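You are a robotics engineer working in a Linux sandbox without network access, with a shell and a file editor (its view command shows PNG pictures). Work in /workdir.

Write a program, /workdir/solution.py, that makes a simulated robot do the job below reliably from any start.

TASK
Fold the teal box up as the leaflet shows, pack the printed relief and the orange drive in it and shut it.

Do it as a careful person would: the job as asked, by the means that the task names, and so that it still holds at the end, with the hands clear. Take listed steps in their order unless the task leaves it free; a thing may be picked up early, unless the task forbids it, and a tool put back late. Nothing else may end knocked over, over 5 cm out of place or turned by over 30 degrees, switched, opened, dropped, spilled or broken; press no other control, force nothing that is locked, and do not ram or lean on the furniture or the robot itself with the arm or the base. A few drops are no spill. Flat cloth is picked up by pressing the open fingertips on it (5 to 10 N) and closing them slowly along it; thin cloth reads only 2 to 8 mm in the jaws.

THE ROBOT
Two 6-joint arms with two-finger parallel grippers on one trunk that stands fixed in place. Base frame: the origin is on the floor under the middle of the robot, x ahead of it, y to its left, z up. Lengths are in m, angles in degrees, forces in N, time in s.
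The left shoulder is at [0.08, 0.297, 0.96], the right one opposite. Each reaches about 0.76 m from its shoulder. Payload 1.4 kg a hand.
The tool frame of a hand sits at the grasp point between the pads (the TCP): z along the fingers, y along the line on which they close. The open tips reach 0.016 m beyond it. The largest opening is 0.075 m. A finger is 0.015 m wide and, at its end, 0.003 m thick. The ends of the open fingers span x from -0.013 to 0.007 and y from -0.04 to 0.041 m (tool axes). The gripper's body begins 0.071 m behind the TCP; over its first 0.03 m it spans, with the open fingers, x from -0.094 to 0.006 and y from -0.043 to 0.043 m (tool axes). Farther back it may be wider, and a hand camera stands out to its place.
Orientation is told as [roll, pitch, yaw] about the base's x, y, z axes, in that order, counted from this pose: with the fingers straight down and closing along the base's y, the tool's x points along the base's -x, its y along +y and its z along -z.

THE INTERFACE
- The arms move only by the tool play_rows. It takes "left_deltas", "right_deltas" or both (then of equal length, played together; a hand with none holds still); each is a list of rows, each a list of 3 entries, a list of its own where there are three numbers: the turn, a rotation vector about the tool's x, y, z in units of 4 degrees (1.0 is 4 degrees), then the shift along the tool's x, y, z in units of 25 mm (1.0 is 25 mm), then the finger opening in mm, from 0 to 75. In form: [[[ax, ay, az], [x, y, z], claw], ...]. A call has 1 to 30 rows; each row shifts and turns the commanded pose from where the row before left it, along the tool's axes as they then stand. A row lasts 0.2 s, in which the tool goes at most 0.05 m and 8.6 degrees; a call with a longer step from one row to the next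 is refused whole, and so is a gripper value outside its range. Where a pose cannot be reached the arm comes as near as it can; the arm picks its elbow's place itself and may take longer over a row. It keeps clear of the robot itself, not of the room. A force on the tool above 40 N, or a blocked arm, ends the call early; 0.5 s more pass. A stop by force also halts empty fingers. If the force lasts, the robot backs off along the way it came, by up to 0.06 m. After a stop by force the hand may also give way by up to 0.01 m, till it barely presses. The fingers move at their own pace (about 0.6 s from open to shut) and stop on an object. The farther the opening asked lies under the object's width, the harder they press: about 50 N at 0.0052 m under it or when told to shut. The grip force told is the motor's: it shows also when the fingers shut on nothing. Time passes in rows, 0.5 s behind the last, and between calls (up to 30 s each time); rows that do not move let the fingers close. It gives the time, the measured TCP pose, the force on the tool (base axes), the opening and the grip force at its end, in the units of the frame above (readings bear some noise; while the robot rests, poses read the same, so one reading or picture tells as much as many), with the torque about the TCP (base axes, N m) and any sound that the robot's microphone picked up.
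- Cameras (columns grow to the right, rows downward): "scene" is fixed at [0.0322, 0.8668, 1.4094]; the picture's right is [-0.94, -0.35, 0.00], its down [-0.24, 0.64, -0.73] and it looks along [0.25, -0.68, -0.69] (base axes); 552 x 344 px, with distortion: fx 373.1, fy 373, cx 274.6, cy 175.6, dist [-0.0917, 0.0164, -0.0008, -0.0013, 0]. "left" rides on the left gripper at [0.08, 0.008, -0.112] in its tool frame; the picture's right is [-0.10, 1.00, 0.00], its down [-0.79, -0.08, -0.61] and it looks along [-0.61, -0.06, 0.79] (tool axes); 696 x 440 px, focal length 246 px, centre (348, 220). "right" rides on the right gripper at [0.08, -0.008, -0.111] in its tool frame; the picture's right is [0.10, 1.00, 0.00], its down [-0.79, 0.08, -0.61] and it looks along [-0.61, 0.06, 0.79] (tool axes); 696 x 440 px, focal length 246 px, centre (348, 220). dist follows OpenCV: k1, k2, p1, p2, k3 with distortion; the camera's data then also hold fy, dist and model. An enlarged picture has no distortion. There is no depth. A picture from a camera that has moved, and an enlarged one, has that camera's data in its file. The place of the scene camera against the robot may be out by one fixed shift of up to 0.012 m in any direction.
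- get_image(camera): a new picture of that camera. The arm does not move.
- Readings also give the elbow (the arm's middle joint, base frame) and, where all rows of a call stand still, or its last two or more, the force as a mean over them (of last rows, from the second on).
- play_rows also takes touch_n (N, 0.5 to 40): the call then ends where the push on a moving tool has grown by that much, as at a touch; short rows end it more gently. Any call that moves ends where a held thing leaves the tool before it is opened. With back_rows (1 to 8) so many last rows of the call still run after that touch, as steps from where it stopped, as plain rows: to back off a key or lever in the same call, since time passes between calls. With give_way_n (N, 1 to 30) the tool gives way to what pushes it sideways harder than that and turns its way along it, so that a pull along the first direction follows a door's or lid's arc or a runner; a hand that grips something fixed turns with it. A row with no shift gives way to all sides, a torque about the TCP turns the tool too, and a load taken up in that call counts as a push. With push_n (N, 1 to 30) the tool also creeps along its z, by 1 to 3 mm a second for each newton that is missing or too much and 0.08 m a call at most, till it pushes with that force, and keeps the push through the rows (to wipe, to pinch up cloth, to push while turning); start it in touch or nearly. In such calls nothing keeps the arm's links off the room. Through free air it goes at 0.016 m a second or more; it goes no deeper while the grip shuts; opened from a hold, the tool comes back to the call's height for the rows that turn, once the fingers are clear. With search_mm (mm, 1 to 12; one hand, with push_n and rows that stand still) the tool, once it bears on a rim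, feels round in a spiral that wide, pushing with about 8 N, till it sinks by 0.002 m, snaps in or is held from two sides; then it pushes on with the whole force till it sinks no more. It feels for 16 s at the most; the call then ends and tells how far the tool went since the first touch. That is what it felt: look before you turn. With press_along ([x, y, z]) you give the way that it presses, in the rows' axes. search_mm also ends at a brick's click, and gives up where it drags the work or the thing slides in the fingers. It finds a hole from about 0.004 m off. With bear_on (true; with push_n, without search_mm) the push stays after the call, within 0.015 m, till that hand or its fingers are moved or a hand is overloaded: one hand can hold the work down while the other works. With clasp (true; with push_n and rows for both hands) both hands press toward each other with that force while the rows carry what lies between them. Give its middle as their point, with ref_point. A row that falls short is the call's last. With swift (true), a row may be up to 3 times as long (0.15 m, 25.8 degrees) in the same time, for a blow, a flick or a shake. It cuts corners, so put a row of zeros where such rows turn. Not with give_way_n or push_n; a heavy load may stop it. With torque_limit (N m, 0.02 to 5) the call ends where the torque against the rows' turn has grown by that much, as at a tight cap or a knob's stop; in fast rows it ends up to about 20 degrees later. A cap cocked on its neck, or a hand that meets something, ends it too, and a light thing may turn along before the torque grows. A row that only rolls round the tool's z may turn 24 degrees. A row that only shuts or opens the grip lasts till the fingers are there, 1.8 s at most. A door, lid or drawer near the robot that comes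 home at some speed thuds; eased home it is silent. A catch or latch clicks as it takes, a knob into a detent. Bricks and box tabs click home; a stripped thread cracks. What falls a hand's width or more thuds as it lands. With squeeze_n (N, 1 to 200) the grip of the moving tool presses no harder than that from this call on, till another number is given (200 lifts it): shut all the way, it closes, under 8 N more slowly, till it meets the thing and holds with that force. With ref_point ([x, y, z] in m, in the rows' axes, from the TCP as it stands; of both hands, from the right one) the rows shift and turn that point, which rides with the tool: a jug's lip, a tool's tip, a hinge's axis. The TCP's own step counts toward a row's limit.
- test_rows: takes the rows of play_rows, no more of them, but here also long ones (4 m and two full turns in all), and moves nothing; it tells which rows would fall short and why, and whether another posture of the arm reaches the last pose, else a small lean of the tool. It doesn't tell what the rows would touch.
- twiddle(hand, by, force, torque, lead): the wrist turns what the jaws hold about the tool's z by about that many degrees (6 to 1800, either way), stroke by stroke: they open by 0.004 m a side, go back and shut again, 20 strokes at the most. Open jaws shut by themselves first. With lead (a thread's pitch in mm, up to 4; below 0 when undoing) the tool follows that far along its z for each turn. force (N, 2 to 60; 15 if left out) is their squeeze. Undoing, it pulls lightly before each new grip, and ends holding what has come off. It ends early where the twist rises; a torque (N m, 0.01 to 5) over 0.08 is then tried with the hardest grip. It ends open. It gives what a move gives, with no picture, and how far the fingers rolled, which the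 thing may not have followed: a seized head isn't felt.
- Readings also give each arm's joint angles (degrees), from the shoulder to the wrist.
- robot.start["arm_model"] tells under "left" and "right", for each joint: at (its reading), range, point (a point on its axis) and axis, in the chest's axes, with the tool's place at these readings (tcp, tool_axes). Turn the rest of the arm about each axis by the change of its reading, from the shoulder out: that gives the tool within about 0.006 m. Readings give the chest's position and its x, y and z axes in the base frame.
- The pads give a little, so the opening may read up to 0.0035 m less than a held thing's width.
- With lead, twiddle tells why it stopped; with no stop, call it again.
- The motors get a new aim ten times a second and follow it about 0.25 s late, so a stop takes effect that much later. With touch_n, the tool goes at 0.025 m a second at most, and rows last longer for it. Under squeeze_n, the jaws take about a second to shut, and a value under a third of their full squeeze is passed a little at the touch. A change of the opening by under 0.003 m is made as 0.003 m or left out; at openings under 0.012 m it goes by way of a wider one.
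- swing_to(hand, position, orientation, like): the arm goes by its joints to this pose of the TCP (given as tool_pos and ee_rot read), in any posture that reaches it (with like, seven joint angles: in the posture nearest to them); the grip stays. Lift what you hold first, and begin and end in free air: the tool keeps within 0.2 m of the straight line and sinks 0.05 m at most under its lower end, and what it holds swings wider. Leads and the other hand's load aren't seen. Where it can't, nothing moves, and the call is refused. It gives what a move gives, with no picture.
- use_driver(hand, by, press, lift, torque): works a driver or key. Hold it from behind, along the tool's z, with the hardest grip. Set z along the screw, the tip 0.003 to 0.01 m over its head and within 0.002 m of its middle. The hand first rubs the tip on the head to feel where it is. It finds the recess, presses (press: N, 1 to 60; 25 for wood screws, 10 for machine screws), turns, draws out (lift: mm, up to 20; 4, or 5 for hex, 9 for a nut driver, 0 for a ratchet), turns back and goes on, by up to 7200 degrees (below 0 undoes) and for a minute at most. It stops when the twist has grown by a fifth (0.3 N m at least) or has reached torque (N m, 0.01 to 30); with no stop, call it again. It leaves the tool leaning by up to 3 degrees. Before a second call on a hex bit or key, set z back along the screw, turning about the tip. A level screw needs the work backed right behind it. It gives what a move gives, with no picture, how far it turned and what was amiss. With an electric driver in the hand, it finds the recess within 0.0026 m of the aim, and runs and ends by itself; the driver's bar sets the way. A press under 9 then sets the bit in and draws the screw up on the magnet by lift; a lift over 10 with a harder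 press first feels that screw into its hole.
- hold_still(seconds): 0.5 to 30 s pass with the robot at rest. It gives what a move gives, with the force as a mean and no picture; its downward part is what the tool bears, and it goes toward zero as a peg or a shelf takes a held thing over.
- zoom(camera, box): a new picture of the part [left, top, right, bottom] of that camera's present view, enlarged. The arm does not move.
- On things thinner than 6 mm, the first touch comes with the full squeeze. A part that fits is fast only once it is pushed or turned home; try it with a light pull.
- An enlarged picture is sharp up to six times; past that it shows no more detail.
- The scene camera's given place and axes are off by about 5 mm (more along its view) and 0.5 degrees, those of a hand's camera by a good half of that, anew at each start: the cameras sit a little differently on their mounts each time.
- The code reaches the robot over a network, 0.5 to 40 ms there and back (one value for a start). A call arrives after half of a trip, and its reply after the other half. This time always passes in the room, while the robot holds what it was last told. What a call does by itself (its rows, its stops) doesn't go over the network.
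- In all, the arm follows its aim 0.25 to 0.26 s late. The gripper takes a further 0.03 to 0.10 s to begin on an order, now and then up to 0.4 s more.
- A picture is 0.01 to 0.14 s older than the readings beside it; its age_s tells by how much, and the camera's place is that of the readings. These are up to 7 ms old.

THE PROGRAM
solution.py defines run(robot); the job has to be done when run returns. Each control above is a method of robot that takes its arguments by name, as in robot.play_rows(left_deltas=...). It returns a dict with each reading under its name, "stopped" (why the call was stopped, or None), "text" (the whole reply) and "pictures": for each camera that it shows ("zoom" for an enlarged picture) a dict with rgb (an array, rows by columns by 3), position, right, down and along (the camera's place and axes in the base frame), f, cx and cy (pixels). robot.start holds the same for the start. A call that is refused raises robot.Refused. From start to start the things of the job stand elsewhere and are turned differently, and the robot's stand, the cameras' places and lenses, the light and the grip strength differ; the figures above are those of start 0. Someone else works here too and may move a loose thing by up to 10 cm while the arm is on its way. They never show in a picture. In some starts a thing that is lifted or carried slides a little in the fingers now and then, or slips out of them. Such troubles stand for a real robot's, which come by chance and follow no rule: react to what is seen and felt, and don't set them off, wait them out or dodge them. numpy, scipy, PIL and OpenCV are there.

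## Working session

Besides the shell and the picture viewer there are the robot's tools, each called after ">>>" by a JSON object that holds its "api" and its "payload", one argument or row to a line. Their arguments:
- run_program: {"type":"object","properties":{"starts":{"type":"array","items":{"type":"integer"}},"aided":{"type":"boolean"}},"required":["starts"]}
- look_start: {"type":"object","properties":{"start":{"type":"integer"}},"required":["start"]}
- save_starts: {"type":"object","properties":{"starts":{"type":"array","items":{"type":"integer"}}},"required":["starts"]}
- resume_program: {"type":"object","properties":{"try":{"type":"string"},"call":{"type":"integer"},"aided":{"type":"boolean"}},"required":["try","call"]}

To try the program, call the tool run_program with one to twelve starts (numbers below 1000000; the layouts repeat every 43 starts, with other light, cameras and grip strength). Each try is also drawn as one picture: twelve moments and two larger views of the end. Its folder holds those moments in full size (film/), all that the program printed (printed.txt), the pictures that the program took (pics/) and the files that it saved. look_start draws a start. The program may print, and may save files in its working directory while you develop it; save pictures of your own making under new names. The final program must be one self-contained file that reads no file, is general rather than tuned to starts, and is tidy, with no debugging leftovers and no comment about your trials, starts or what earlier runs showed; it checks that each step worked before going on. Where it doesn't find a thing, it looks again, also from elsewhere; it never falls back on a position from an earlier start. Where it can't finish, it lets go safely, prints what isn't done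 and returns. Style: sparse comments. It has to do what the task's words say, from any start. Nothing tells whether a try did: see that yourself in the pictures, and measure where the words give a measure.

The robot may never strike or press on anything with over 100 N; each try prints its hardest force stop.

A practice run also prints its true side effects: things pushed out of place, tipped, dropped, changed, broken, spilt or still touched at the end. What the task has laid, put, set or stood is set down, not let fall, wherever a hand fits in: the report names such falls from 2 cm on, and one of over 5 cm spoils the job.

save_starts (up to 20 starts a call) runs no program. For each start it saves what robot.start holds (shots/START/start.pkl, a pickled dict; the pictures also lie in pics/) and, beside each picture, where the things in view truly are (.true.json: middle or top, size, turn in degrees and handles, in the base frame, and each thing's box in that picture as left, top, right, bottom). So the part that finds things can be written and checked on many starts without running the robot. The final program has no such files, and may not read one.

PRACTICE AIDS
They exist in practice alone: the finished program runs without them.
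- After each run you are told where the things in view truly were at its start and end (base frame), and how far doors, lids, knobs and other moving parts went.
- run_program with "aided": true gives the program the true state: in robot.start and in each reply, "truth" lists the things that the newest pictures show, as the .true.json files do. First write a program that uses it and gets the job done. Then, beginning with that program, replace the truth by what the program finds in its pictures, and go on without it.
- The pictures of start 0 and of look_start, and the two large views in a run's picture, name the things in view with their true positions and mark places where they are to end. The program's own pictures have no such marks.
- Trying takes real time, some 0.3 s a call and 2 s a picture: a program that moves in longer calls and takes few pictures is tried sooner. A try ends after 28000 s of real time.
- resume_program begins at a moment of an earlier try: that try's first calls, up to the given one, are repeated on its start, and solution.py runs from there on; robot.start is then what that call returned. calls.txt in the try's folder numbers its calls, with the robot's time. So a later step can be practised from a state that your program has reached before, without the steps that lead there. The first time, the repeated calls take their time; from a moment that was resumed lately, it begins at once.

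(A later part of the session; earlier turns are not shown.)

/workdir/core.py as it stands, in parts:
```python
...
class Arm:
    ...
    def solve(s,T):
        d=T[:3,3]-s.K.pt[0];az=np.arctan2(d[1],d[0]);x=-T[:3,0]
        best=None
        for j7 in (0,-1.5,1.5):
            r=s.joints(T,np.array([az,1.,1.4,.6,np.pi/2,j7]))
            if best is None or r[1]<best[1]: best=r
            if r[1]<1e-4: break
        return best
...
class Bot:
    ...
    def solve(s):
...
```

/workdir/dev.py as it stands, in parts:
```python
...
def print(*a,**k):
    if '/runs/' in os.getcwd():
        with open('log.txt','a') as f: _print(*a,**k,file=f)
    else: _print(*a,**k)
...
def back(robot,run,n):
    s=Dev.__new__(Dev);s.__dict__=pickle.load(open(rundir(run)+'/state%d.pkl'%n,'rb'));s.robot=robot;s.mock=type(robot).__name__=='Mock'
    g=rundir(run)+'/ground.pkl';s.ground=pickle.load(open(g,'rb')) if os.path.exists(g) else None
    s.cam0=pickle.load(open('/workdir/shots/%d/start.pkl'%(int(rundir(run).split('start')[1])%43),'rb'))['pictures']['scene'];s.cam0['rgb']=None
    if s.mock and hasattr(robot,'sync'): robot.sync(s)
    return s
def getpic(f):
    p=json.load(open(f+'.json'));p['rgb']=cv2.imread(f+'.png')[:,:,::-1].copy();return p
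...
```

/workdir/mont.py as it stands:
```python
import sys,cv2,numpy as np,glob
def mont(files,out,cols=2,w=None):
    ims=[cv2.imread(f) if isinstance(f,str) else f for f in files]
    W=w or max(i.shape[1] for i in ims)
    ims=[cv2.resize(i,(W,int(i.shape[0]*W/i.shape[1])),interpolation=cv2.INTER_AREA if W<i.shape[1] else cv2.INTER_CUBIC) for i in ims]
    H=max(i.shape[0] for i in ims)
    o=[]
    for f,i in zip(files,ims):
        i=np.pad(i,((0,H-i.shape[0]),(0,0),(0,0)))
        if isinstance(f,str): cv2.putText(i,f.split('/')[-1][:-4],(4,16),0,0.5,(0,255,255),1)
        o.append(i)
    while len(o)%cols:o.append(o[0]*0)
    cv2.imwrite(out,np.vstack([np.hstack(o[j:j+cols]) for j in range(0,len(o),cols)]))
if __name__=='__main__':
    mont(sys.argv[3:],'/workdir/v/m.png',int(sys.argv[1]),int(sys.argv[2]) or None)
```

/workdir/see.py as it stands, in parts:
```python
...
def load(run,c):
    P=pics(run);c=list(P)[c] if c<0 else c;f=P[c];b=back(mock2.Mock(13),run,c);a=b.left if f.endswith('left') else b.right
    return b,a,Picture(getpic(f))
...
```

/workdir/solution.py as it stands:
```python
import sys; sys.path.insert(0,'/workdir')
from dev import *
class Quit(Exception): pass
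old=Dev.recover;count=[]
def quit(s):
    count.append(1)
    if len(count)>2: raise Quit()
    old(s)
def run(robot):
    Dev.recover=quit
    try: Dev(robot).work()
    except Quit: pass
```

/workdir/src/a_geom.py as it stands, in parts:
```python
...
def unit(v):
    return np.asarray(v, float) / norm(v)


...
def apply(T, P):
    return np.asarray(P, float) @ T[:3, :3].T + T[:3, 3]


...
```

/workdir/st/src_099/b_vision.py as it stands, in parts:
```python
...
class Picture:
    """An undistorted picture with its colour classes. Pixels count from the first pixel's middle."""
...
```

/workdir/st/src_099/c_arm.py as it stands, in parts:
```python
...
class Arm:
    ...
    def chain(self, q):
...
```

```bash
cd /workdir; grep -n "STOP" -B8 -A6 runs/104_start17/printed.txt | cut -c1-170 | head -60; cat mock2.py
```

```text
125-392 look l 281 0.88 [380.4 155.6  -5.1] [-6.6  1.6  0.9] fro=51/50 top=71/66 inn=0/7
126-398 look r 170 0.73 [383.6 158.9  -5. ] [-2.4  8.9  1. ] top=71/66 inn=0/7
127-398 >> roll_over t=650
128-404 up in [-38.8  79.2] out [ 7.  20.1] F [ -2.1 -14.7   5.4] gap 74.9 1 fro=91 fe+=104 top=64 fe-=101
129-408 149.27175930786376 in [-28.4  55.2] out [ 6.5 19.3] F [ -2.  -12.6   4.1] gap 50.2 4 
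130-412 170 in [-32.4  46. ] out [ 5.9 21.9] F [-0.4 -7.8  6.1] gap 45.2 2 s+=87 top=77 s-=87 inn=14
131-416 185 in [-33.1  31. ] out [ 6.3 11.6] F [ 0.6 -2.2  4.4] gap 43.9 2 s+=90 fe+=92 top=98 s-=91 inn=16 fe-=92
132-420 200 in [-29.7  24.4] out [6.3 9.7] F [ 0.4 -4.4  7.7] gap 38.9 2 fe+=90 inn=28 fe-=90
133:421 STOP stopped in row 2 (right hand): the held thing left the tool; the commanded pose is now the measured one
134-425 215 in [-27.8  16.9] out [4.7 5.9] F [ 0.4 -3.   6.5] gap 34.3 3 inn=40
135:426 STOP stopped in row 2 (right hand): the held thing left the tool; the commanded pose is now the measured one
136-430 228 in [-23.8  11.5] out [3.9 0.8] F [-0.5 -5.5  7. ] gap 29.7 3 inn=51
137-432 low in [-26.8   1.6] out [3.9 3.8] F [-1.4 -5.   5.6] gap 30.7 9 
138-433 SOUND click, click
139-433 clamp in [-12.2   3.1] out [-3.6  3.5] F [-0.9 -2.8  2.2] gap 8.6 55 s+=89 top=80 s-=89 inn=101
140-435 look r 184 0.63 [385.4 165.4  -4. ] [-4.6  3.4  1. ] fro=90/89 top=83/80 inn=96/99
141-436 >> crease_lid t=689
142-438 >> raise_flap wing+ t=694
143-442 look l 114 0.96 [388.1 163.8  -4.1] [-1.9  1.8  0.9] w+=4/0
144-448 sq in [-15.6   2.5] out [33.6  0.4] F [ 4.7 -0.8 22.8] gap 49.2 15 fro=89 inn=99
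145-449 roll in [-13.    4.9] out [17.7 17.7] F [ 2.6  0.9 15.5] gap 33.3 0 w+=5
146-452 look l 124 0.95 [389.9 164.5  -4.6] [-1.1  2.5  0.4] w+=9/5
147:457 STOP stopped in row 12 (left hand): the force on the tool passed its limit at 40 N (the readings are from after the stop); the commanded pose is now the measured 
148-Trouble: a move was cut short: stopped in row 12 (left hand): the force on the tool passed its limit at 40 N (the readings are from after the stop); the commanded pos
149-457 >> recover t=719
150-464 >> crease_lid t=729
151-467 >> raise_flap wing+ t=732
152-470 look l 121 0.93 [387.3 163.7  -4.1] [-2.7  2.7  0.9] w+=9/7
153-475 sq in [-30.5   3.1] out [35.5  3.1] F [ 1.5 -0.5 22.8] gap 66.0 9 w+=9
from dev import *
import runpy
cur=[]
class Mock:
    class Refused(Exception): pass
    def __init__(s,st):
        s.start=pickle.load(open(f'/workdir/shots/{st}/start.pkl','rb'));T={}
        for c in ('scene','left','right'):
            for t in json.load(open(f'/workdir/shots/{st}/pics/000_{c}.true.json'))['things']: T[t['name']]=t
        s.start['truth']=list(T.values());s.A={h:Arm(s.start,h) for h in('left','right')};s.q={h:s.A[h].q for h in s.A};s.g={h:75 for h in s.A};s.t=0;s.pics=0
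    def sync(s,b):
        for a in b.arms: s.q[a.hand]=a.sent.copy();s.g[a.hand]=a.gap
    def reply(s):
        r=dict(stopped=None,text='',clock=s.t,pictures={})
        for h,a in s.A.items():
            q=s.q[h]
            if cur and getattr(cur[0],h).wrench.any(): q=getattr(cur[0],h).meant
            T=a.chain(q)[0]
            r.update({h+'_tool_pos':T[:3,3]/1000,h+'_ee_rot':Rotation.from_matrix(T[:3,:3]@np.diag([-1,1,-1])).as_euler('xyz',degrees=True),h+'_joint angles':np.insert(q,2,0),h+'_wrist_force':[0,0,0],h+'_torque':[0,0,0],h+'_finger_gap':s.g[h]/1000,h+'_grip_force':0})
        return r
    def play_rows(s,**k):
        for h,a in s.A.items():
            T=a.chain(s.q[h])[0]
            for w,d,g in k.get(h+'_deltas',[]):
                if norm(w)*4>8.6 or norm(d)>2: raise s.Refused('step')
                T=T@shift(np.r_[np.array(d)*25,np.array(w)*4]);s.g[h]=g;s.q[h]=a.inverse(T,s.q[h])[0];s.t+=.2
        s.t+=.5;return s.reply()
    def hold_still(s,seconds): s.t+=seconds;return s.reply()
    def get_image(s,camera): s.pics+=1;return dict(pictures={camera:s.start['pictures'][camera]})
    def zoom(s,camera,box): return dict(pictures={'zoom':s.start['pictures'][camera]})
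    def look(s,b,arm,scans):
        s.pics+=1;f0=b.angle('front')
        for sc in scans:
            if isinstance(sc,tuple): b.angles[sc[0]]=min(max(b.angle(sc[0])*1.5+(90 if 'ear' in sc[0] else 25),sc[1]),sc[2],67 if sc[0]=='lid' else 61 if sc[0]=='flap' else 78 if sc[0]=='top' else 90)
            elif len(sc)>1: b.angles.update({k:np.percentile([o[k] for o in sc],55) for k in sc[0]})
            else: b.angles.update(sc[0])
            if not isinstance(sc,tuple):
                if 'inner' in sc[0]: b.angles.update(front=90,top=85,inner=95);b.clicks+=1
                elif 'front' in sc[0]: b.angles['front']=min(f0+20,55)
                if 'back' in sc[0] and len(sc)>40: b.angles.update(back=89,lid=91)
        return dict(count=100,share=1,sd={k:1 for k in NM.values()})
def fake(m):
    from t8 import P
    T={t['name']:t for t in m.start['truth']};st=int(sys.argv[1])
    def find_box(s): s.box=P(T['teal box']);return [(s.left.bent(),s.sight(s.left,0))]
    def spy(s,thing,pic,eye,share=0):
        if thing.pose is None: thing.pose=P(T['printed relief' if thing.name=='relief' else 'orange drive'])
        return True
    def find(t,*a): return (1,1,t.pose) if a[2][tuple(np.int32((t.pose[:2,3]-Ground.CORNER)/5))] else None
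    init=Ground.__init__
    def ground(g,views,box):
        sc=Picture(m.start['pictures']['scene']);init(g,[(sc,sc.T)],box);g.edge=min(g.edge,apply(box,np.vstack(CARD.outlines()))[:,0].min()-5);g.end=min(-350,min(T[k]['centre'][1]*1000-80 for k in('printed relief','orange drive')))
        g.field=np.where(Ground.GRID[...,0]<480,np.maximum(g.field,480-Ground.GRID[...,0]),g.field)
    slide=Dev.slide
    def sl(s,arm,path,*a): slide(s,arm,path,*a);return path[-1]@inv(path[0])
    rd=Arm.read
    def read(a,r):
        rd(a,r)
        if a.hand=='right' and abs(a.opening-40)<.01: a.opening=50
    Dev.find_box=find_box;Dev.spy=spy;Thing.find=find;Ground.__init__=ground;Dev.slide=sl;Dev.adjust=lambda s,a,v,b:b;Arm.read=read
    pic=Picture(m.start['pictures']['left']);Dev.picture=lambda s,*a:s.views.append((pic,s.left,s.left.q)) or pic
if __name__=='__main__':
    m=Mock(int(sys.argv[1]));fake(m);lo={};cm=Arm.command;cl=Dev.call
    def call(s,*a,**k): cur[:]=[s];return cl(s,*a,**k)
    def command(a,T,gap,W):
        try: c=cm(a,T,gap,W)
        except Stopped:
            print('UNREACH',[f.name for f in __import__('traceback').extract_stack()[-6:-1]],T[:3,3],T[:3,2]*10,a.meant,a.joints(T,a.meant)[0]);raise
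        if cur:
            s=cur[0];fn=next((f.name for f in __import__('traceback').extract_stack()[::-1] if f.name not in('command','go','travel','resync','<listcomp>')),'')
            def put(k,v): lo[fn+k]=min(lo.get(fn+k,(999,)),(int(v),s.n,a.hand[0],*np.int32(T[:3,3]).tolist()))
            d=apart(s);w=a.chain(c[:6])[1][3:,0].min();mg=min(*(c[:6]-a.limits[0]),*(a.limits[1]-c[:6]));miss=a.joints(T,a.meant)[1]
            if d<25: put(' apart',d)
            if w<229: put(' wrist',w)
            if mg<.5: put(' limit j%d'%np.minimum(c[:6]-a.limits[0],a.limits[1]-c[:6]).argmin(),-miss)
            elif miss>1: put(' miss',-miss)
        return c
    Arm.command=command;Dev.call=call;t0=time.time()
    try: runpy.run_path(sys.argv[2] if len(sys.argv)>2 else 'solution.py')['run'](m)
    finally: print('time %.0f pics %d cpu %.0f'%(m.t,m.pics,time.time()-t0),lo)
```

```bash
cd /workdir; ls runs/104_start18/pics | wc -l; ls runs/104_start18/pics | tail -150 | grep png | head -30 | tr '\n' ' '; sed -n '480,530p' runs/104_start18/calls.txt | cut -c1-200
```

```text
342
667_left.png 673_right.png 676_right.png 682_left.png 683_left.png 689_right.png 692_right.png 697_left.png 698_left.png 703_right.png 706_right.png 711_left.png 712_left.png 718_right.png 721_right.png 727_left.png 728_left.png 733_right.png 736_right.png 741_left.png 742_left.png 748_right.png 751_right.png 756_left.png 757_left.png 769_left.png 770_left.png 775_right.png 778_right.png 783_left.png 480 799.7 s play_rows
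481 800.6 s play_rows
482 802.8 s play_rows
483 802.8 s get_image
484 805.1 s play_rows
485 805.9 s play_rows
486 805.9 s get_image
487 807.1 s play_rows
488 809.0 s play_rows
489 810.0 s play_rows
490 812.4 s play_rows
491 812.4 s get_image
492 812.5 s get_image
493 815.1 s play_rows
494 816.0 s play_rows
495 816.9 s play_rows
496 819.1 s play_rows
497 819.1 s get_image
498 821.4 s play_rows
499 822.1 s play_rows
500 822.1 s get_image
501 823.0 s play_rows
502 823.7 s play_rows
503 824.7 s play_rows
504 826.7 s play_rows
505 827.8 s play_rows
506 829.7 s play_rows
507 830.5 s play_rows
508 832.4 s play_rows
509 833.3 s play_rows
510 834.2 s play_rows
511 835.2 s play_rows
512 837.5 s play_rows
513 837.5 s get_image
514 837.6 s get_image
515 840.1 s play_rows
516 841.0 s play_rows
517 841.9 s play_rows
518 844.1 s play_rows
519 844.1 s get_image
520 846.4 s play_rows
521 847.1 s play_rows
522 847.1 s get_image
523 848.1 s play_rows
524 849.9 s play_rows
525 852.3 s play_rows
526 853.8 s play_rows
527 857.8 s play_rows
528 858.5 s play_rows
529 859.2 s play_rows
530 860.8 s play_rows
```

```bash
cd /workdir; P=runs/104_start18/pics; python3 mont.py 3 520 $P/483_right.png $P/486_right.png $P/500_right.png $P/522_right.png $P/539_left.png $P/547_right.png; grep "^503" runs/104_start18/printed.txt | cut -c1-300; python3 - <<E
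from dev import *
class R: start={}
for n in (499,501,502,503,524):
    b=back(R,(104,18),n);a=b.right;print(n,a.q,a.tip()[:3,3],a.chain(a.q)[1][2:],a.eye()[:3,3],a.force)
E
```

```text
503 STOP stopped in row 1 (right hand): the force on the tool passed its limit at 41 N (the readings are from after the stop) (hand on the robot's body); the commanded pose is now the measured one
503 >> recover t=825
499 [ 20.5   0.8 150.4   5.   98.3  18.1] [ 298.2 -214.5  791.1] [[  82.3 -291.7 1223.9]
 [ 242.  -231.9 1038.1]
 [ 303.9 -208.7  986.3]
 [ 285.  -221.2  938.5]] [ 166.7 -228.   862.4] [0.2 0.4 0.6]
501 [ 19.1   8.1 147.5   3.6  93.7  16.5] [ 303.9 -204.1  773.5] [[ 114.4 -281.2 1221.3]
 [ 261.4 -230.3 1022.9]
 [ 321.1 -209.6  967.6]
 [ 298.8 -219.8  920.7]] [ 178.4 -225.3  853.3] [-0.3  0.1 19.7]
502 [ 19.1   8.4 147.5   3.4  93.9  16.5] [ 304.3 -205.5  774.8] [[ 115.4 -280.8 1221.2]
 [ 261.8 -230.3 1022.1]
 [ 321.4 -209.6  966.8]
 [ 299.  -219.9  919.9]] [ 178.2 -225.9  853.7] [ 2.2  1.2 34.3]
503 [ 19.2   8.2 147.2   6.1  92.2  16.9] [ 294.7 -202.9  773.7] [[ 114.7 -281.  1221.3]
 [ 262.6 -229.6 1023.6]
 [ 320.2 -209.6  965.9]
 [ 295.8 -219.5  919.9]] [ 172.4 -225.7  857.9] [-0.1  0.8  0.9]
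524 [ 16.7  20.4 141.8  -6.5  96.6  14.2] [ 355.3 -212.7  748.3] [[ 167.5 -267.8 1207.4]
 [ 293.9 -230.1  992.5]
 [ 357.6 -211.   941.2]
 [ 338.1 -221.1  893.1]] [ 223.3 -226.5  818.8] [-0.8 -1.1  0.8][ WARN:0@0.007] global loadsave.cpp:275 findDecoder imread_('runs/104_start18/pics/483_right.png'): can't open/read file: check file path/integrity
[ WARN:0@0.007] global loadsave.cpp:275 findDecoder imread_('runs/104_start18/pics/486_right.png'): can't open/read file: check file path/integrity
[ WARN:0@0.007] global loadsave.cpp:275 findDecoder imread_('runs/104_start18/pics/500_right.png'): can't open/read file: check file path/integrity
[ WARN:0@0.007] global loadsave.cpp:275 findDecoder imread_('runs/104_start18/pics/522_right.png'): can't open/read file: check file path/integrity
[ WARN:0@0.007] global loadsave.cpp:275 findDecoder imread_('runs/104_start18/pics/539_left.png'): can't open/read file: check file path/integrity
[ WARN:0@0.007] global loadsave.cpp:275 findDecoder imread_('runs/104_start18/pics/547_right.png'): can't open/read file: check file path/integrity
Traceback (most recent call last):
  File "/workdir/mont.py", line 15, in <module>
    mont(sys.argv[3:],'/workdir/v/m.png',int(sys.argv[1]),int(sys.argv[2]) or None)
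    ~~~~^^^^^^^^^^^^^^^^^^^^^^^^^^^^^^^^^^^^^^^^^^^^^^^^^^^^^^^^^^^^^^^^^^^^^^^^^^^
  File "/workdir/mont.py", line 5, in mont
    ims=[cv2.resize(i,(W,int(i.shape[0]*W/i.shape[1])),interpolation=cv2.INTER_AREA if W<i.shape[1] else cv2.INTER_CUBIC) for i in ims]
                             ^^^^^^^
AttributeError: 'NoneType' object has no attribute 'shape'
```

View /workdir/v/m.png

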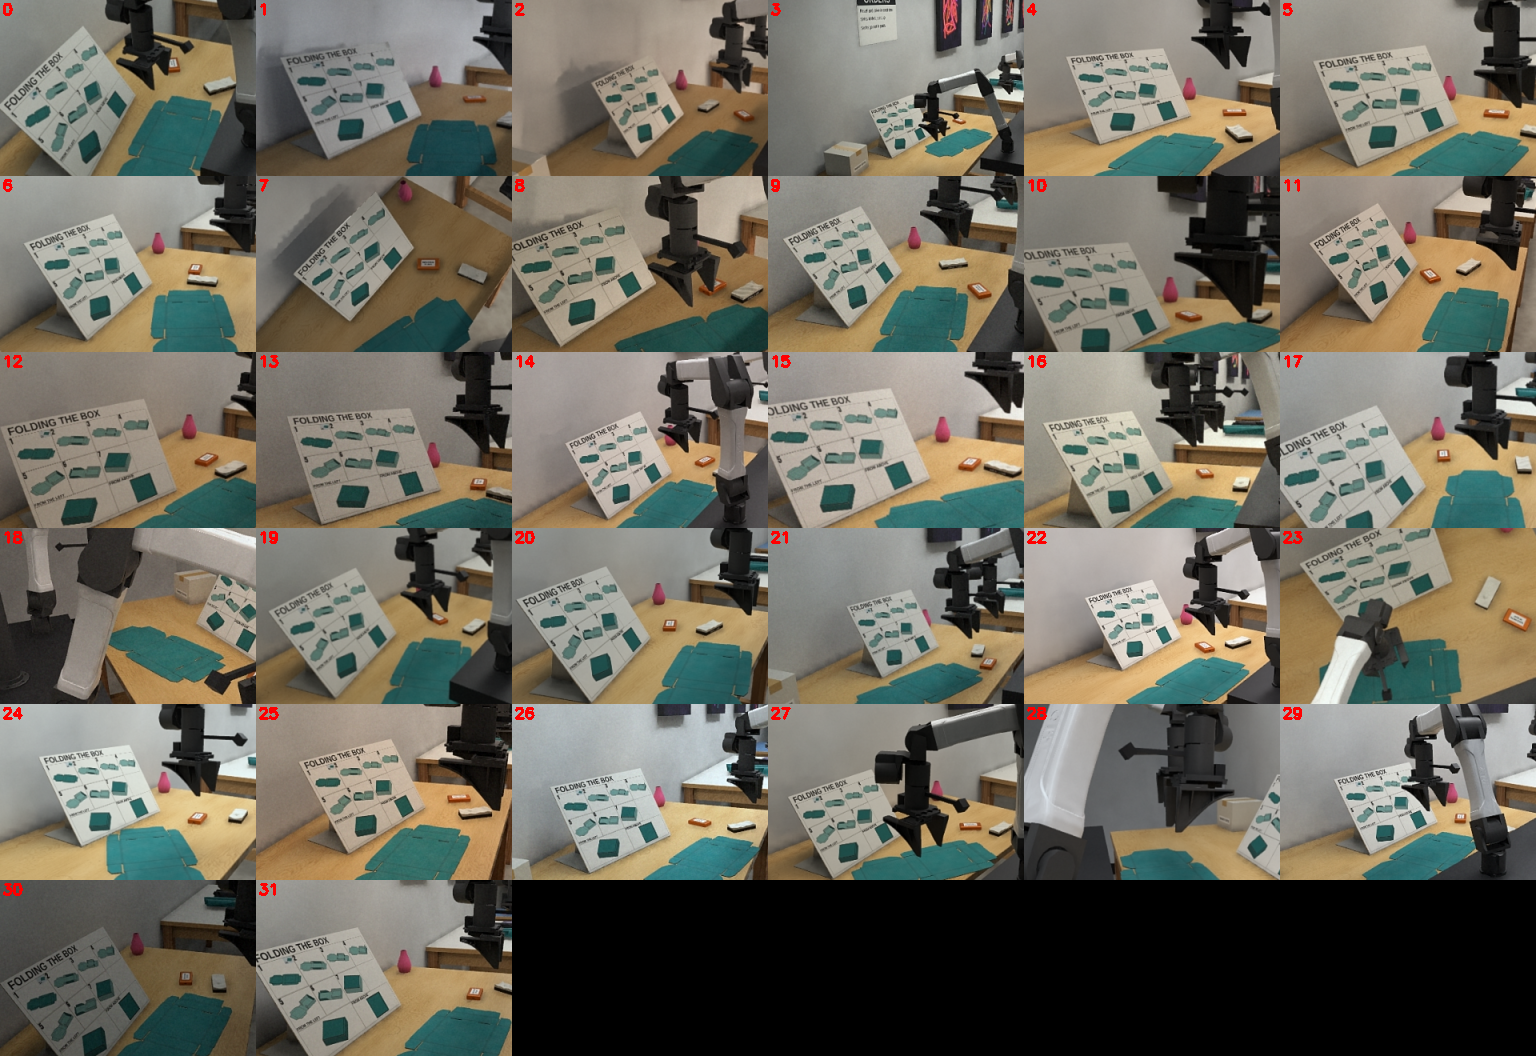

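```bash
cd /workdir; P=runs/104_start18/pics; ls $P | grep png | awk -F_ '$1>478 && $1<552' | tr '\n' ' '; python3 mont.py 3 480 $P/484_right.png $P/487_right.png $P/501_right.png $P/523_right.png $P/540_left.png $P/548_right.png
```

```text
483_left.png 492_left.png 495_left.png 505_left.png 514_left.png 525_left.png 528_left.png 529_left.png 534_right.png 537_right.png 542_left.png 543_left.png 548_right.png 551_right.png [ WARN:0@0.006] global loadsave.cpp:275 findDecoder imread_('runs/104_start18/pics/484_right.png'): can't open/read file: check file path/integrity
[ WARN:0@0.006] global loadsave.cpp:275 findDecoder imread_('runs/104_start18/pics/487_right.png'): can't open/read file: check file path/integrity
[ WARN:0@0.006] global loadsave.cpp:275 findDecoder imread_('runs/104_start18/pics/501_right.png'): can't open/read file: check file path/integrity
[ WARN:0@0.006] global loadsave.cpp:275 findDecoder imread_('runs/104_start18/pics/523_right.png'): can't open/read file: check file path/integrity
[ WARN:0@0.006] global loadsave.cpp:275 findDecoder imread_('runs/104_start18/pics/540_left.png'): can't open/read file: check file path/integrity
Traceback (most recent call last):
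  File "/workdir/mont.py", line 15, in <module>
    mont(sys.argv[3:],'/workdir/v/m.png',int(sys.argv[1]),int(sys.argv[2]) or None)
    ~~~~^^^^^^^^^^^^^^^^^^^^^^^^^^^^^^^^^^^^^^^^^^^^^^^^^^^^^^^^^^^^^^^^^^^^^^^^^^^
  File "/workdir/mont.py", line 5, in mont
    ims=[cv2.resize(i,(W,int(i.shape[0]*W/i.shape[1])),interpolation=cv2.INTER_AREA if W<i.shape[1] else cv2.INTER_CUBIC) for i in ims]
                             ^^^^^^^
AttributeError: 'NoneType' object has no attribute 'shape'
```

View /workdir/v/m.png

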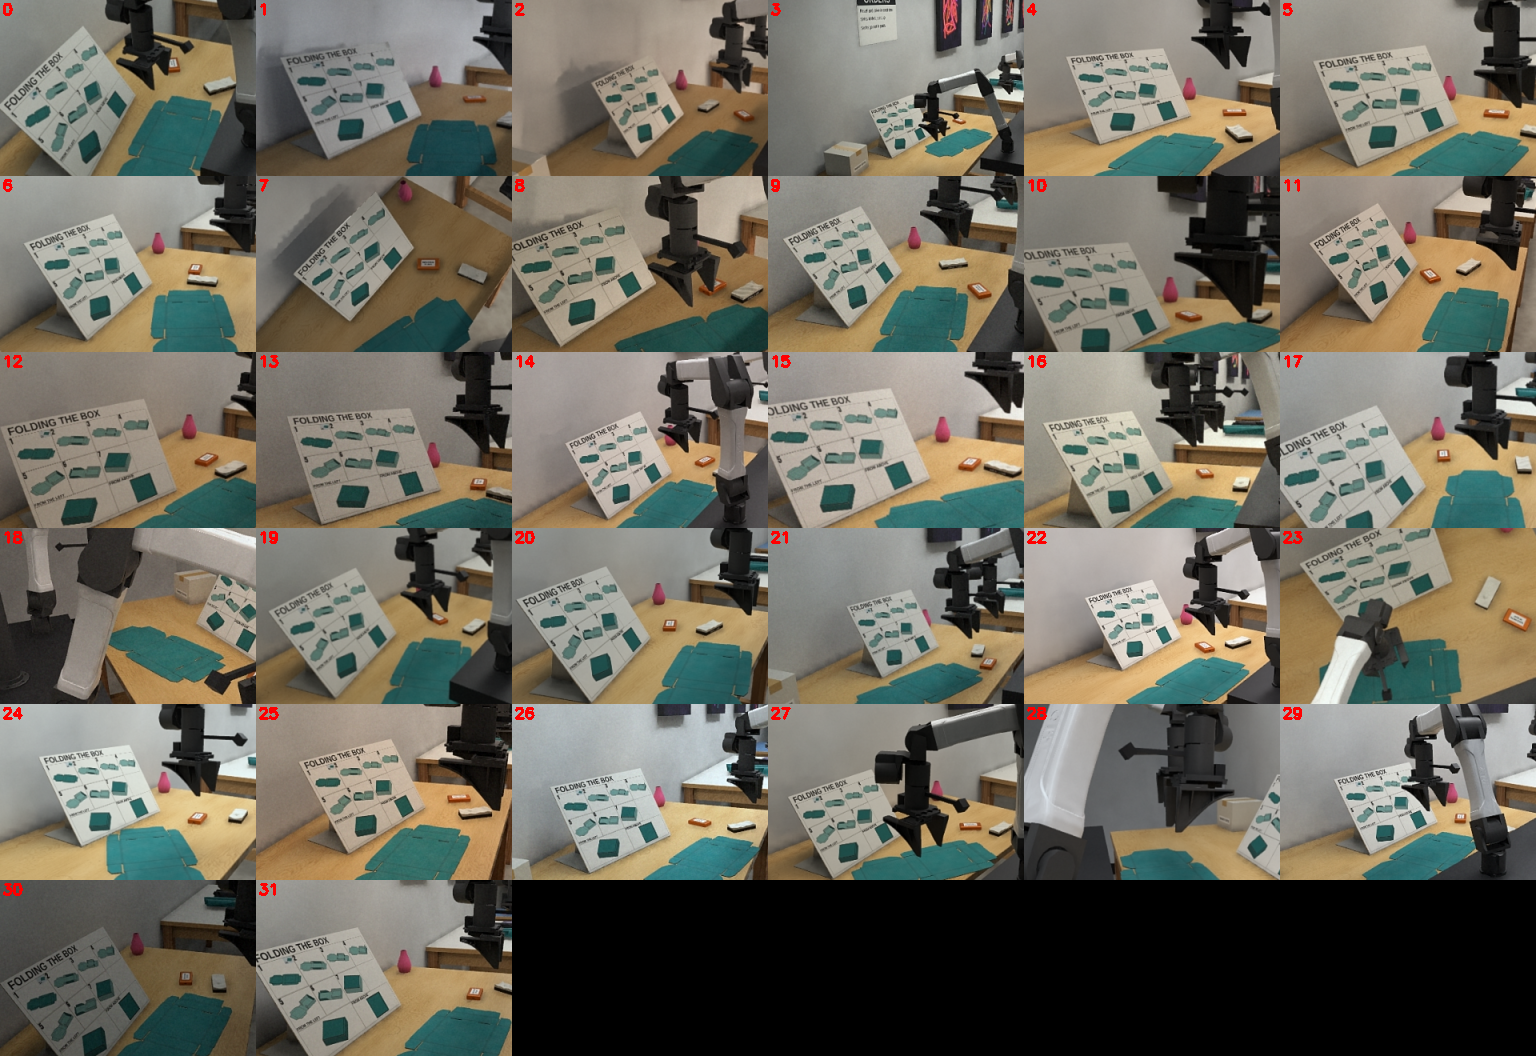

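```bash
cd /workdir; cat > pic.py <<'E'
import sys,glob,os
from mont import mont
def pics(run,st):
    d=glob.glob('/workdir/runs/%03d_start%d'%(run,st))[0]
    calls=[int(l.split()[0]) for l in open(d+'/calls.txt') if l.split() and l.split()[-1] in('get_image','zoom')]
    fs=sorted((f for f in glob.glob(d+'/pics/*.png') if not os.path.basename(f).startswith('000')),key=lambda f:int(os.path.basename(f).split('_')[0]))
    return dict(zip(calls[::-1],fs[::-1]))
if __name__=='__main__':
    if os.path.exists('/workdir/v/m.png'): os.remove('/workdir/v/m.png')
    m=pics(int(sys.argv[1]),int(sys.argv[2]));ns=list(map(int,sys.argv[3:]))
    mont([m[n] for n in ns],'/workdir/v/m.png',min(3,len(ns)),480 if len(ns)>2 else 696)
E
python3 pic.py 104 18 483 486 500 522 539 547
```

```text
(no output)
```

View /workdir/v/m.png

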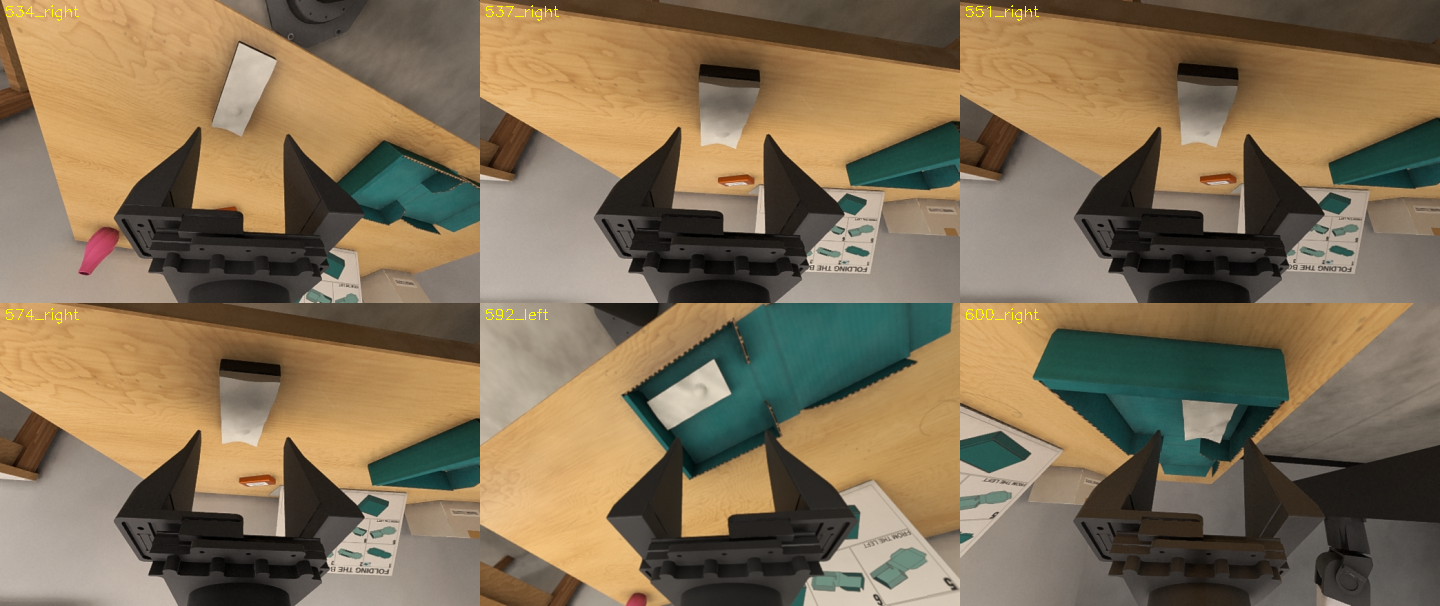

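```bash
cd /workdir; grep -n "STOP\|>> drag\|Trouble\|ground" runs/104_start0/printed.txt | cut -c1-260; python3 - <<E
from dev import *
class R: start={}
for n in (43,44,45,123,124,125):
    b=back(R,(104,0),n);a=b.left;F,P,A=a.chain(a.sent);print(n,a.q,a.sent,'tip',a.tip()[:3,3],'elbow',P[2],'wrist',P[3],P[4],P[5],'cam',a.eye()[:3,3],'body',apply(F,[[-94,43,-71],[-94,-43,-71],[6,43,-71],[6,-43,-71]])[:,0])
E
```

```text
10:ground 150.0 -415.0 [815, 815, 525, 495]
12:18 >> drag [375. 140.   4.] t=28
18:45 STOP 
22:Trouble: a move was cut short: out of reach
41:99 >> drag [375. 122.   4.] t=153
47:125 STOP 
51:Trouble: a move was cut short: out of reach
56:138 STOP 
60:Trouble: a move was cut short: out of reach
43 [-29.6   9.1 102.7  69.8  90.6   4.9] [-29.7   9.1 102.8  70.1  90.9   5.3] tip [291.6 431.  930.2] elbow [ 113.5  330.6 1221. ] wrist [ 330.2  454.5 1185.3] [ 362.4  472.9 1110. ] [ 326.8  453.1 1076. ] cam [ 215.6  399.2 1056.5] body [340.7 390.1 258.9 308.3]
44 [-29.6   9.  102.7  70.   90.5   5. ] [-29.7   9.1 102.8  70.1  90.9   5.3] tip [291.  430.2 930.4] elbow [ 113.5  330.6 1221. ] wrist [ 330.2  454.5 1185.3] [ 362.4  472.9 1110. ] [ 326.8  453.1 1076. ] cam [ 215.2  398.7 1057. ] body [340.7 390.1 258.9 308.3]
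45 [-10.8  -1.7 140.8  42.5  90.5  -0.1] [-10.8  -1.7 140.8  42.5  90.5  -0.1] tip [230.  336.1 822.8] elbow [  71.5  302.1 1224.2] wrist [ 273.5  340.8 1078.4] [ 310.4  347.8 1003.4] [270.5 340.5 969.2] cam [147.4 337.1 949. ] body [309.9 325.9 211.7 227.6]
123 [-28.9   9.  102.1  70.4  91.4   5.6] [-29.    9.1 101.7  70.9  91.3   6.1] tip [290.  431.  931.2] elbow [ 113.6  329.8 1221.1] wrist [ 332.4  451.2 1190.3] [ 365.1  469.4 1115.2] [ 329.3  450.5 1081.1] cam [ 217.   396.7 1059.3] body [343.3 392.7 261.5 310.9]
124 [-28.8   9.  102.1  70.4  91.4   5.4] [-29.    9.1 101.7  70.9  91.3   6.1] tip [290.1 430.9 931.2] elbow [ 113.6  329.8 1221.1] wrist [ 332.4  451.2 1190.3] [ 365.1  469.4 1115.2] [ 329.3  450.5 1081.1] cam [ 217.   396.8 1059.2] body [343.3 392.7 261.5 310.9]
125 [-12.   -2.3 140.4  44.   91.   -2.4] [-12.   -2.3 140.4  44.   91.   -2.4] tip [225.6 343.3 824.9] elbow [  68.9  301.9 1224.1] wrist [ 272.6  345.4 1082. ] [ 308.6  353.1 1006.6] [268.6 345.2 972.7] cam [145.2 344.3 953.8] body [308.3 322.8 209.8 224.3]
```

```bash
cd /workdir; python3 - <<E
from dev import *
pts=[]
for d in glob.glob('runs/104_*')+glob.glob('runs/099_*'):
    for f in glob.glob(d+'/state*.pkl'):
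        s=pickle.load(open(f,'rb'))
        for a in s['arms']:
            e=(a.chain(a.sent)[0]@a.mount)[:3,3]
            if e[0]<215: pts.append((*e,int(d.split('start')[1]),s['n']))
pts=np.array(pts)
for z in range(780,1120,20):
    q=pts[(pts[:,2]>=z)&(pts[:,2]<z+20)]
    if len(q): print(z,len(q),q[np.argsort(q[:,0])[:3]].astype(int).tolist())
E
python3 mont.py 3 520 shots/4/pics/000_scene.png shots/19/pics/000_scene.png shots/23/pics/000_scene.png shots/18/pics/000_scene.png shots/28/pics/000_scene.png shots/3/pics/000_scene.png
```

```text
780 33 [[201, 280, 799, 5, 204], [201, 280, 799, 5, 209], [201, 280, 799, 5, 196]]
800 50 [[191, 283, 801, 17, 254], [191, 283, 801, 17, 247], [191, 283, 801, 17, 243]]
840 4 [[181, 219, 858, 17, 58], [186, -119, 859, 0, 30], [186, -119, 859, 0, 31]]
860 22 [[146, 89, 876, 10, 265], [146, 87, 876, 10, 264], [167, 75, 868, 17, 252]]
880 5 [[179, -122, 893, 0, 28], [179, -121, 895, 0, 29], [180, -124, 890, 0, 27]]
900 23 [[165, -229, 913, 18, 505], [171, 327, 917, 0, 6], [171, 327, 917, 0, 5]]
920 8 [[165, 75, 932, 17, 251], [187, -229, 933, 18, 488], [191, 42, 924, 2, 13]]
940 14 [[142, 332, 957, 0, 127], [142, 332, 957, 0, 126], [142, 332, 957, 0, 125]]
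960 8 [[187, 186, 976, 7, 11], [187, 186, 976, 7, 12], [205, 187, 975, 20, 11]]
980 3 [[166, -231, 980, 18, 506], [206, -113, 999, 0, 23], [206, -113, 999, 0, 22]]
1000 6 [[144, 332, 1013, 0, 130], [145, 325, 1009, 0, 50], [181, 245, 1005, 0, 4]]
1020 6 [[177, 38, 1023, 0, 11], [177, 38, 1023, 0, 12], [212, 48, 1029, 2, 10]]
1040 786 [[208, -402, 1055, 17, 452], [208, -402, 1055, 17, 453], [208, -402, 1055, 17, 451]]
1060 13 [[166, 601, 1065, 7, 2], [166, 601, 1065, 7, 1], [184, -591, 1062, 5, 1]]
1080 2 [[175, 477, 1086, 18, 1], [175, 477, 1086, 18, 2]]
1100 5 [[180, -474, 1103, 20, 1], [202, 185, 1102, 2, 2], [202, 185, 1102, 2, 1]]
```

View /workdir/v/m.png

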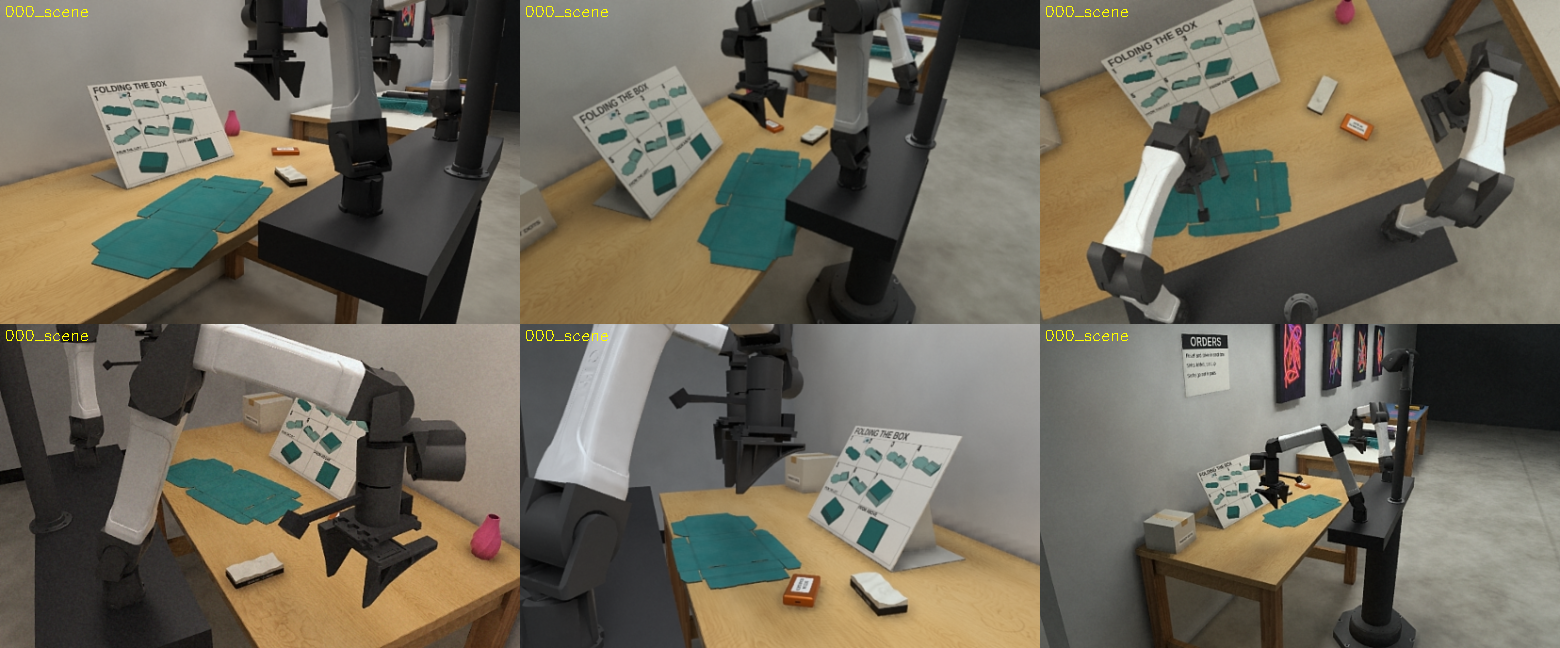

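```bash
cd /workdir; python3 - <<E
from dev import *
def ray3(st,x,y):
    p=getpic('shots/%d/pics/000_scene'%st);pic=Picture(p);px=np.array([[[x*552/520,y*552/520]]],float)
    K=np.array([[pic.f[0],0,pic.c[0]],[0,pic.f[1],pic.c[1]],[0,0,1]]);u=cv2.undistortPoints(px,K,np.array(p.get('dist',[0]*5),float))[0,0]
    return pic.T[:3,3],unit(pic.T[:3,:3]@[*u,1])
def tri(*R):
    A=sum(np.eye(3)-np.outer(d,d) for o,d in R);b=sum((np.eye(3)-np.outer(d,d))@o for o,d in R);return np.linalg.solve(A,b)
print(tri(ray3(4,258,222),ray3(19,266,200),ray3(3,1329-1040,531-324)))
print(tri(ray3(4,259,256),ray3(19,265,221),ray3(3,1329-1040,543-324)))
for z in (830,850,870,890):
    o,d=ray3(23,1425-1040,178);print(o+d*(z-o[2])/d[2])
E
grep -n "^26[0-9]\|^25[0-9]" runs/099_start10/printed.txt | cut -c1-200 | head
```

```text
[161.9 443.5 852.6]
[157.9 449.7 799.8]
[ 163.  -443.6  830. ]
[ 162.7 -435.8  850. ]
[ 162.4 -428.1  870. ]
[ 162.1 -420.3  890. ]
88:258 ear 0 fe+=142 be-=90
89:261 look r 132 0.95 [368.5 140.5  -7.5] [ 3.5  1.5 -0.5] fe+=80/81
90:265 ear 0 fe-=148 fe+=81
91:268 look r 182 0.90 [367.6 140.7  -7.5] [ 2.6  1.7 -0.5] fe-=84/84
92:269 >> build_front t=517
```

```bash
cd /workdir
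for s in 17 3 2 18 20 24; do echo "== $s"; sed -n '/>> raise_front/,/clamp/p' runs/104_start$s/printed.txt | grep -v "STOP\|^[0-9]* \(170\|185\|200\|215\|228\) " | head -22 | cut -c1-150; done
```

```text
== 17
359 >> raise_front t=589
366 sq in [-24.8   3. ] out [45.7  1.8] F [ 0.3 -1.5 21.3] gap 70.6 7 fe+=81 top=88 inn=8
367 roll in [-25.2   4.2] out [30.8 33. ] F [-0.1 -1.6 22.6] gap 63.0 0 fro=46 top=85
371 look l 274 0.77 [379.9 155.9  -5. ] [-7.1  1.9  1. ] fro=20/22 top=86/76 inn=0/8
376 sq in [-24.9   4.3] out [41.8  3.2] F [ 0.8 -1.2 22.5] gap 66.7 4 fro=23 top=76
377 roll in [-27.2   4.3] out [20.3 28.9] F [ 0.  -2.7 21.1] gap 53.5 0 s+=82 fro=70 fe+=86
381 look l 269 0.82 [380.1 156.3  -5. ] [-6.9  2.3  1. ] fro=37/37 top=82/76 inn=0/8
387 sq in [-32.1   4.9] out [31.8  2.9] F [ 0.2  0.1 20.6] gap 64.0 5 fro=45 fe+=81
388 roll in [-35.2   3.8] out [10.3 20.4] F [ 0.3 -1.3 21.4] gap 48.5 0 fro=89 fe+=102 top=66 fe-=97
392 look l 281 0.88 [380.4 155.6  -5.1] [-6.6  1.6  0.9] fro=51/50 top=71/66 inn=0/7
398 look r 170 0.73 [383.6 158.9  -5. ] [-2.4  8.9  1. ] top=71/66 inn=0/7
398 >> roll_over t=650
404 up in [-38.8  79.2] out [ 7.  20.1] F [ -2.1 -14.7   5.4] gap 74.9 1 fro=91 fe+=104 top=64 fe-=101
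408 149.27175930786376 in [-28.4  55.2] out [ 6.5 19.3] F [ -2.  -12.6   4.1] gap 50.2 4 
432 low in [-26.8   1.6] out [3.9 3.8] F [-1.4 -5.   5.6] gap 30.7 9 
433 SOUND click, click
433 clamp in [-12.2   3.1] out [-3.6  3.5] F [-0.9 -2.8  2.2] gap 8.6 55 s+=89 top=80 s-=89 inn=101
== 3
270 >> raise_front t=472
277 sq in [-25.4   3.2] out [41.2  1.1] F [-0.1  0.8 22.9] gap 66.7 3 inn=7 top=80 fe+=80
278 roll in [-25.2   3.4] out [27.6 31. ] F [-0.8  0.4 23.1] gap 59.6 2 fro=44 s+=84
282 look l 286 0.83 [412.2 145.9   2.5] [-2.8  4.9  0.5] fro=14/20 top=83/70 inn=0/6
288 sq in [-23.4   4.8] out [43.3  3.7] F [-0.2 -0.1 22.6] gap 66.7 8 top=70 fro=22
289 roll in [-26.4   2.9] out [24.4 28.7] F [ 0.2 -0.8 22. ] gap 57.0 0 fro=64 fe+=84 s+=82
293 look l 298 0.80 [413.4 145.4   2.6] [-1.6  3.4  0.6] fro=36/33 top=72/70 inn=0/6
299 sq in [-32.7   4.3] out [32.1  2.2] F [-0.4 -0.1 22.9] gap 64.9 4 fro=44 fe+=80
300 roll in [-33.7   3.3] out [12.7 20.1] F [-0.1 -1.5 22. ] gap 49.3 0 top=64 fro=87 fe-=94 fe+=98
304 look l 278 0.75 [412.4 145.5   2.5] [-2.6  3.5  0.5] fro=49/46 top=65/64 inn=0/6
309 look r 138 0.69 [415.3 153.1   2.9] [ 0.3 11.1  0.9] inn=0/6
309 >> roll_over t=530
317 up in [-39.   84.5] out [ 5.3 24. ] F [ -0.1 -11.3   2.4] gap 75.0 0 top=61 fro=91 fe-=98 fe+=102
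318 144.1818913230301 in [-27.   61.9] out [ 4.5 22.6] F [ 0.1 -9.5  2.5] gap 50.4 2 fe-=101
335 low in [-28.2   5.9] out [2.9 7.6] F [-2.3 -5.5  7.9] gap 31.2 8 
336 clamp in [-9.6  6.6] out [-0.9  7.1] F [ 0.9 -3.7  4.2] gap 8.8 54 inn=104 top=77
== 2
289 >> raise_front t=496
294 sq in [-21.8   3.5] out [44.8  2. ] F [ 0.  -0.2 20.6] gap 66.6 5 top=84 inn=9 fe+=81
295 roll in [-25.4   3.5] out [27.6 30.6] F [ 0.2 -2.3 22. ] gap 59.5 2 fro=43 top=82
299 look l 223 0.75 [386.  149.5  -5.8] [0.  0.5 0.2] fro=22/20 top=79/71 inn=0/9
304 sq in [-22.4   4.3] out [41.2  3.4] F [-0.4  0.8 20.7] gap 63.6 7 fro=22 top=71
305 roll in [-26.   4.] out [20.7 28.2] F [-0.1 -1.4 21.1] gap 52.7 0 fe-=85 s-=85 fro=61 fe+=83
309 look l 294 0.82 [386.7 150.1  -5.8] [-0.3  0.1  0.2] fro=33/31 top=77/71 inn=0/9
313 sq in [-28.1   4.1] out [35.8  2.8] F [-1.  -0.8 22.3] gap 63.9 4 fe-=82 fro=36 fe+=81
314 roll in [-33.4   3.6] out [16.2 21.2] F [ 0.2 -1.1 20. ] gap 52.7 0 fe-=87 fro=74 fe+=86
318 look l 262 0.74 [386.6 149.5  -5.7] [-0.4  0.5  0.3] fro=42/39 top=74/71 inn=0/9
323 look r 205 0.88 [387.6 148.8  -5.7] [1.6 0.8 0.3] inn=0/9
323 >> roll_over t=550
326 up in [-40.4  88. ] out [ 2.7 26.5] F [-1.1 -5.5  0.6] gap 75.1 0 fe-=89 fro=83 top=66 fe+=96
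328 153.0442139719325 in [-31.1  63. ] out [ 2.1 27. ] F [ 0.  -1.8 -1.6] gap 49.0 1 top=63 fe+=93
345 low in [-27.5   3.3] out [3.8 3.4] F [-2.3 -2.2  6.4] gap 31.3 5 
346 clamp in [-12.8   2.7] out [-4.3  2.6] F [1.3 2.8 3.6] gap 8.5 60 fro=90 top=72 inn=108 s+=88
== 18
271 >> raise_front t=456
278 sq in [-25.5   2.3] out [46.6  1. ] F [ 1.3 -1.  21.1] gap 72.1 8 top=91 inn=7
279 roll in [-24.6   3.3] out [32.3 32.4] F [ 0.2 -1.6 20.5] gap 63.9 0 fro=46 top=87
283 look l 275 0.75 [387.  145.2  -1.7] [-13.    3.2   0.3] fro=28/23 top=78/78 inn=0/7
289 sq in [-26.2   3.1] out [42.1  2.6] F [ 0.7  0.  20.9] gap 68.3 7 fro=26 top=79
290 roll in [-26.8   3.3] out [25.1 22.7] F [ 1.2 -3.  21.5] gap 55.4 0 fro=63
294 look l 298 0.74 [386.9 145.9  -1.8] [-13.1   3.9   0.2] fro=36/32 top=80/79 inn=0/7
300 sq in [-31.1   3.4] out [38.3  2.6] F [ 1.5 -0.5 22.7] gap 69.4 6 fro=35
301 roll in [-31.5   2.9] out [15.6 20.5] F [ 0.9 -2.1 21. ] gap 50.3 0 fro=81 fe-=92 top=76 fe+=88
305 look l 249 0.82 [387.4 147.   -1.9] [-13.6   4.    0.1] fro=46/46 top=82/76 inn=0/7
312 look r 175 0.74 [392.7 150.9  -1.8] [-8.3  7.9  0.2] top=82/76 inn=0/7
312 >> roll_over t=520
318 up in [-38.9  86.7] out [ 4.6 25.5] F [-1.5 -5.7 -0.6] gap 75.1 1 fro=90 fe-=100 top=70 fe+=97
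319 160.49361273816044 in [-32.6  56.6] out [ 4.2 24.8] F [-1.  -5.9 -0.1] gap 48.6 2 
331 low in [-28.3   6.1] out [3.  7.1] F [-1.4 -4.5  6.9] gap 31.3 7 
332 SOUND click, click
332 clamp in [-9.3  6. ] out [-0.8  6.3] F [-0.8 -3.7  3.2] gap 8.5 57 top=80 inn=101
== 20
371 >> raise_front t=613
378 sq in [-24.5   3.6] out [45.3  2.5] F [-0.9 -0.5 21.5] gap 69.8 4 fe-=83 top=85 inn=7 fe+=81
379 roll in [-24.6   3.7] out [30.2 31.9] F [ 0.3 -1.7 20.9] gap 61.7 1 fro=45 top=88
383 look l 270 0.74 [453.8 134.8 -10.9] [-1.2 -7.2  0.1] fro=25/22 top=79/76 inn=0/7
387 sq in [-25.8   4.2] out [40.9  3.7] F [-0.7 -0.3 20.8] gap 66.7 6 fro=23 top=76
388 roll in [-26.8   3.1] out [18.6 27.5] F [ 0.8 -1.3 22.7] gap 51.5 0 s-=85 fe-=87 fro=71 s+=83 fe+=86
392 look l 277 0.82 [454.7 135.4 -10.9] [-0.3 -7.6  0.1] fro=41/37 top=78/76 inn=0/7
397 look r 133 0.96 [456.  132.3 -10.7] [ 2.  -4.7 -0.7] inn=0/7
397 >> roll_over t=653
404 up in [-38.  102.9] out [ 2.  39.5] F [ 0.7  1.7 -0.8] gap 75.0 0 fe-=83 fro=37 bac=12 fe+=81
405 157.60609987012268 in [-31.   71.1] out [ 1.8 36.5] F [-0.2 -1.1 -0.3] gap 47.7 3 fro=32 top=78
429 low in [-29.    4.8] out [15.8  8.9] F [-2.5 -5.3  8.9] gap 45.0 31 fe-=98 fro=77 inn=14 s+=86 fe+=100
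430 clamp in [-27.9   5.1] out [16.7  7.9] F [ 0.5 -1.1  5.5] gap 44.6 56 fe-=89 fro=73 inn=19 fe+=91
572 >> raise_front t=861
Trouble: the box is not where it was expected
579 >> recover t=872
585 >> build_front t=886
590 spy relief 0.87 0.95 [ 536. -181.   73.] [ -1. -14.  -2.]
590 spy drive 0.62 1.00 [ 697. -141.  112.] [  0. -13.  -1.]
592 spy drive 0.81 1.00 [ 697. -135.  111.] [ 0. -7. -2.]
594 >> raise_front t=898
Trouble: the box is not where it was expected
== 24
```

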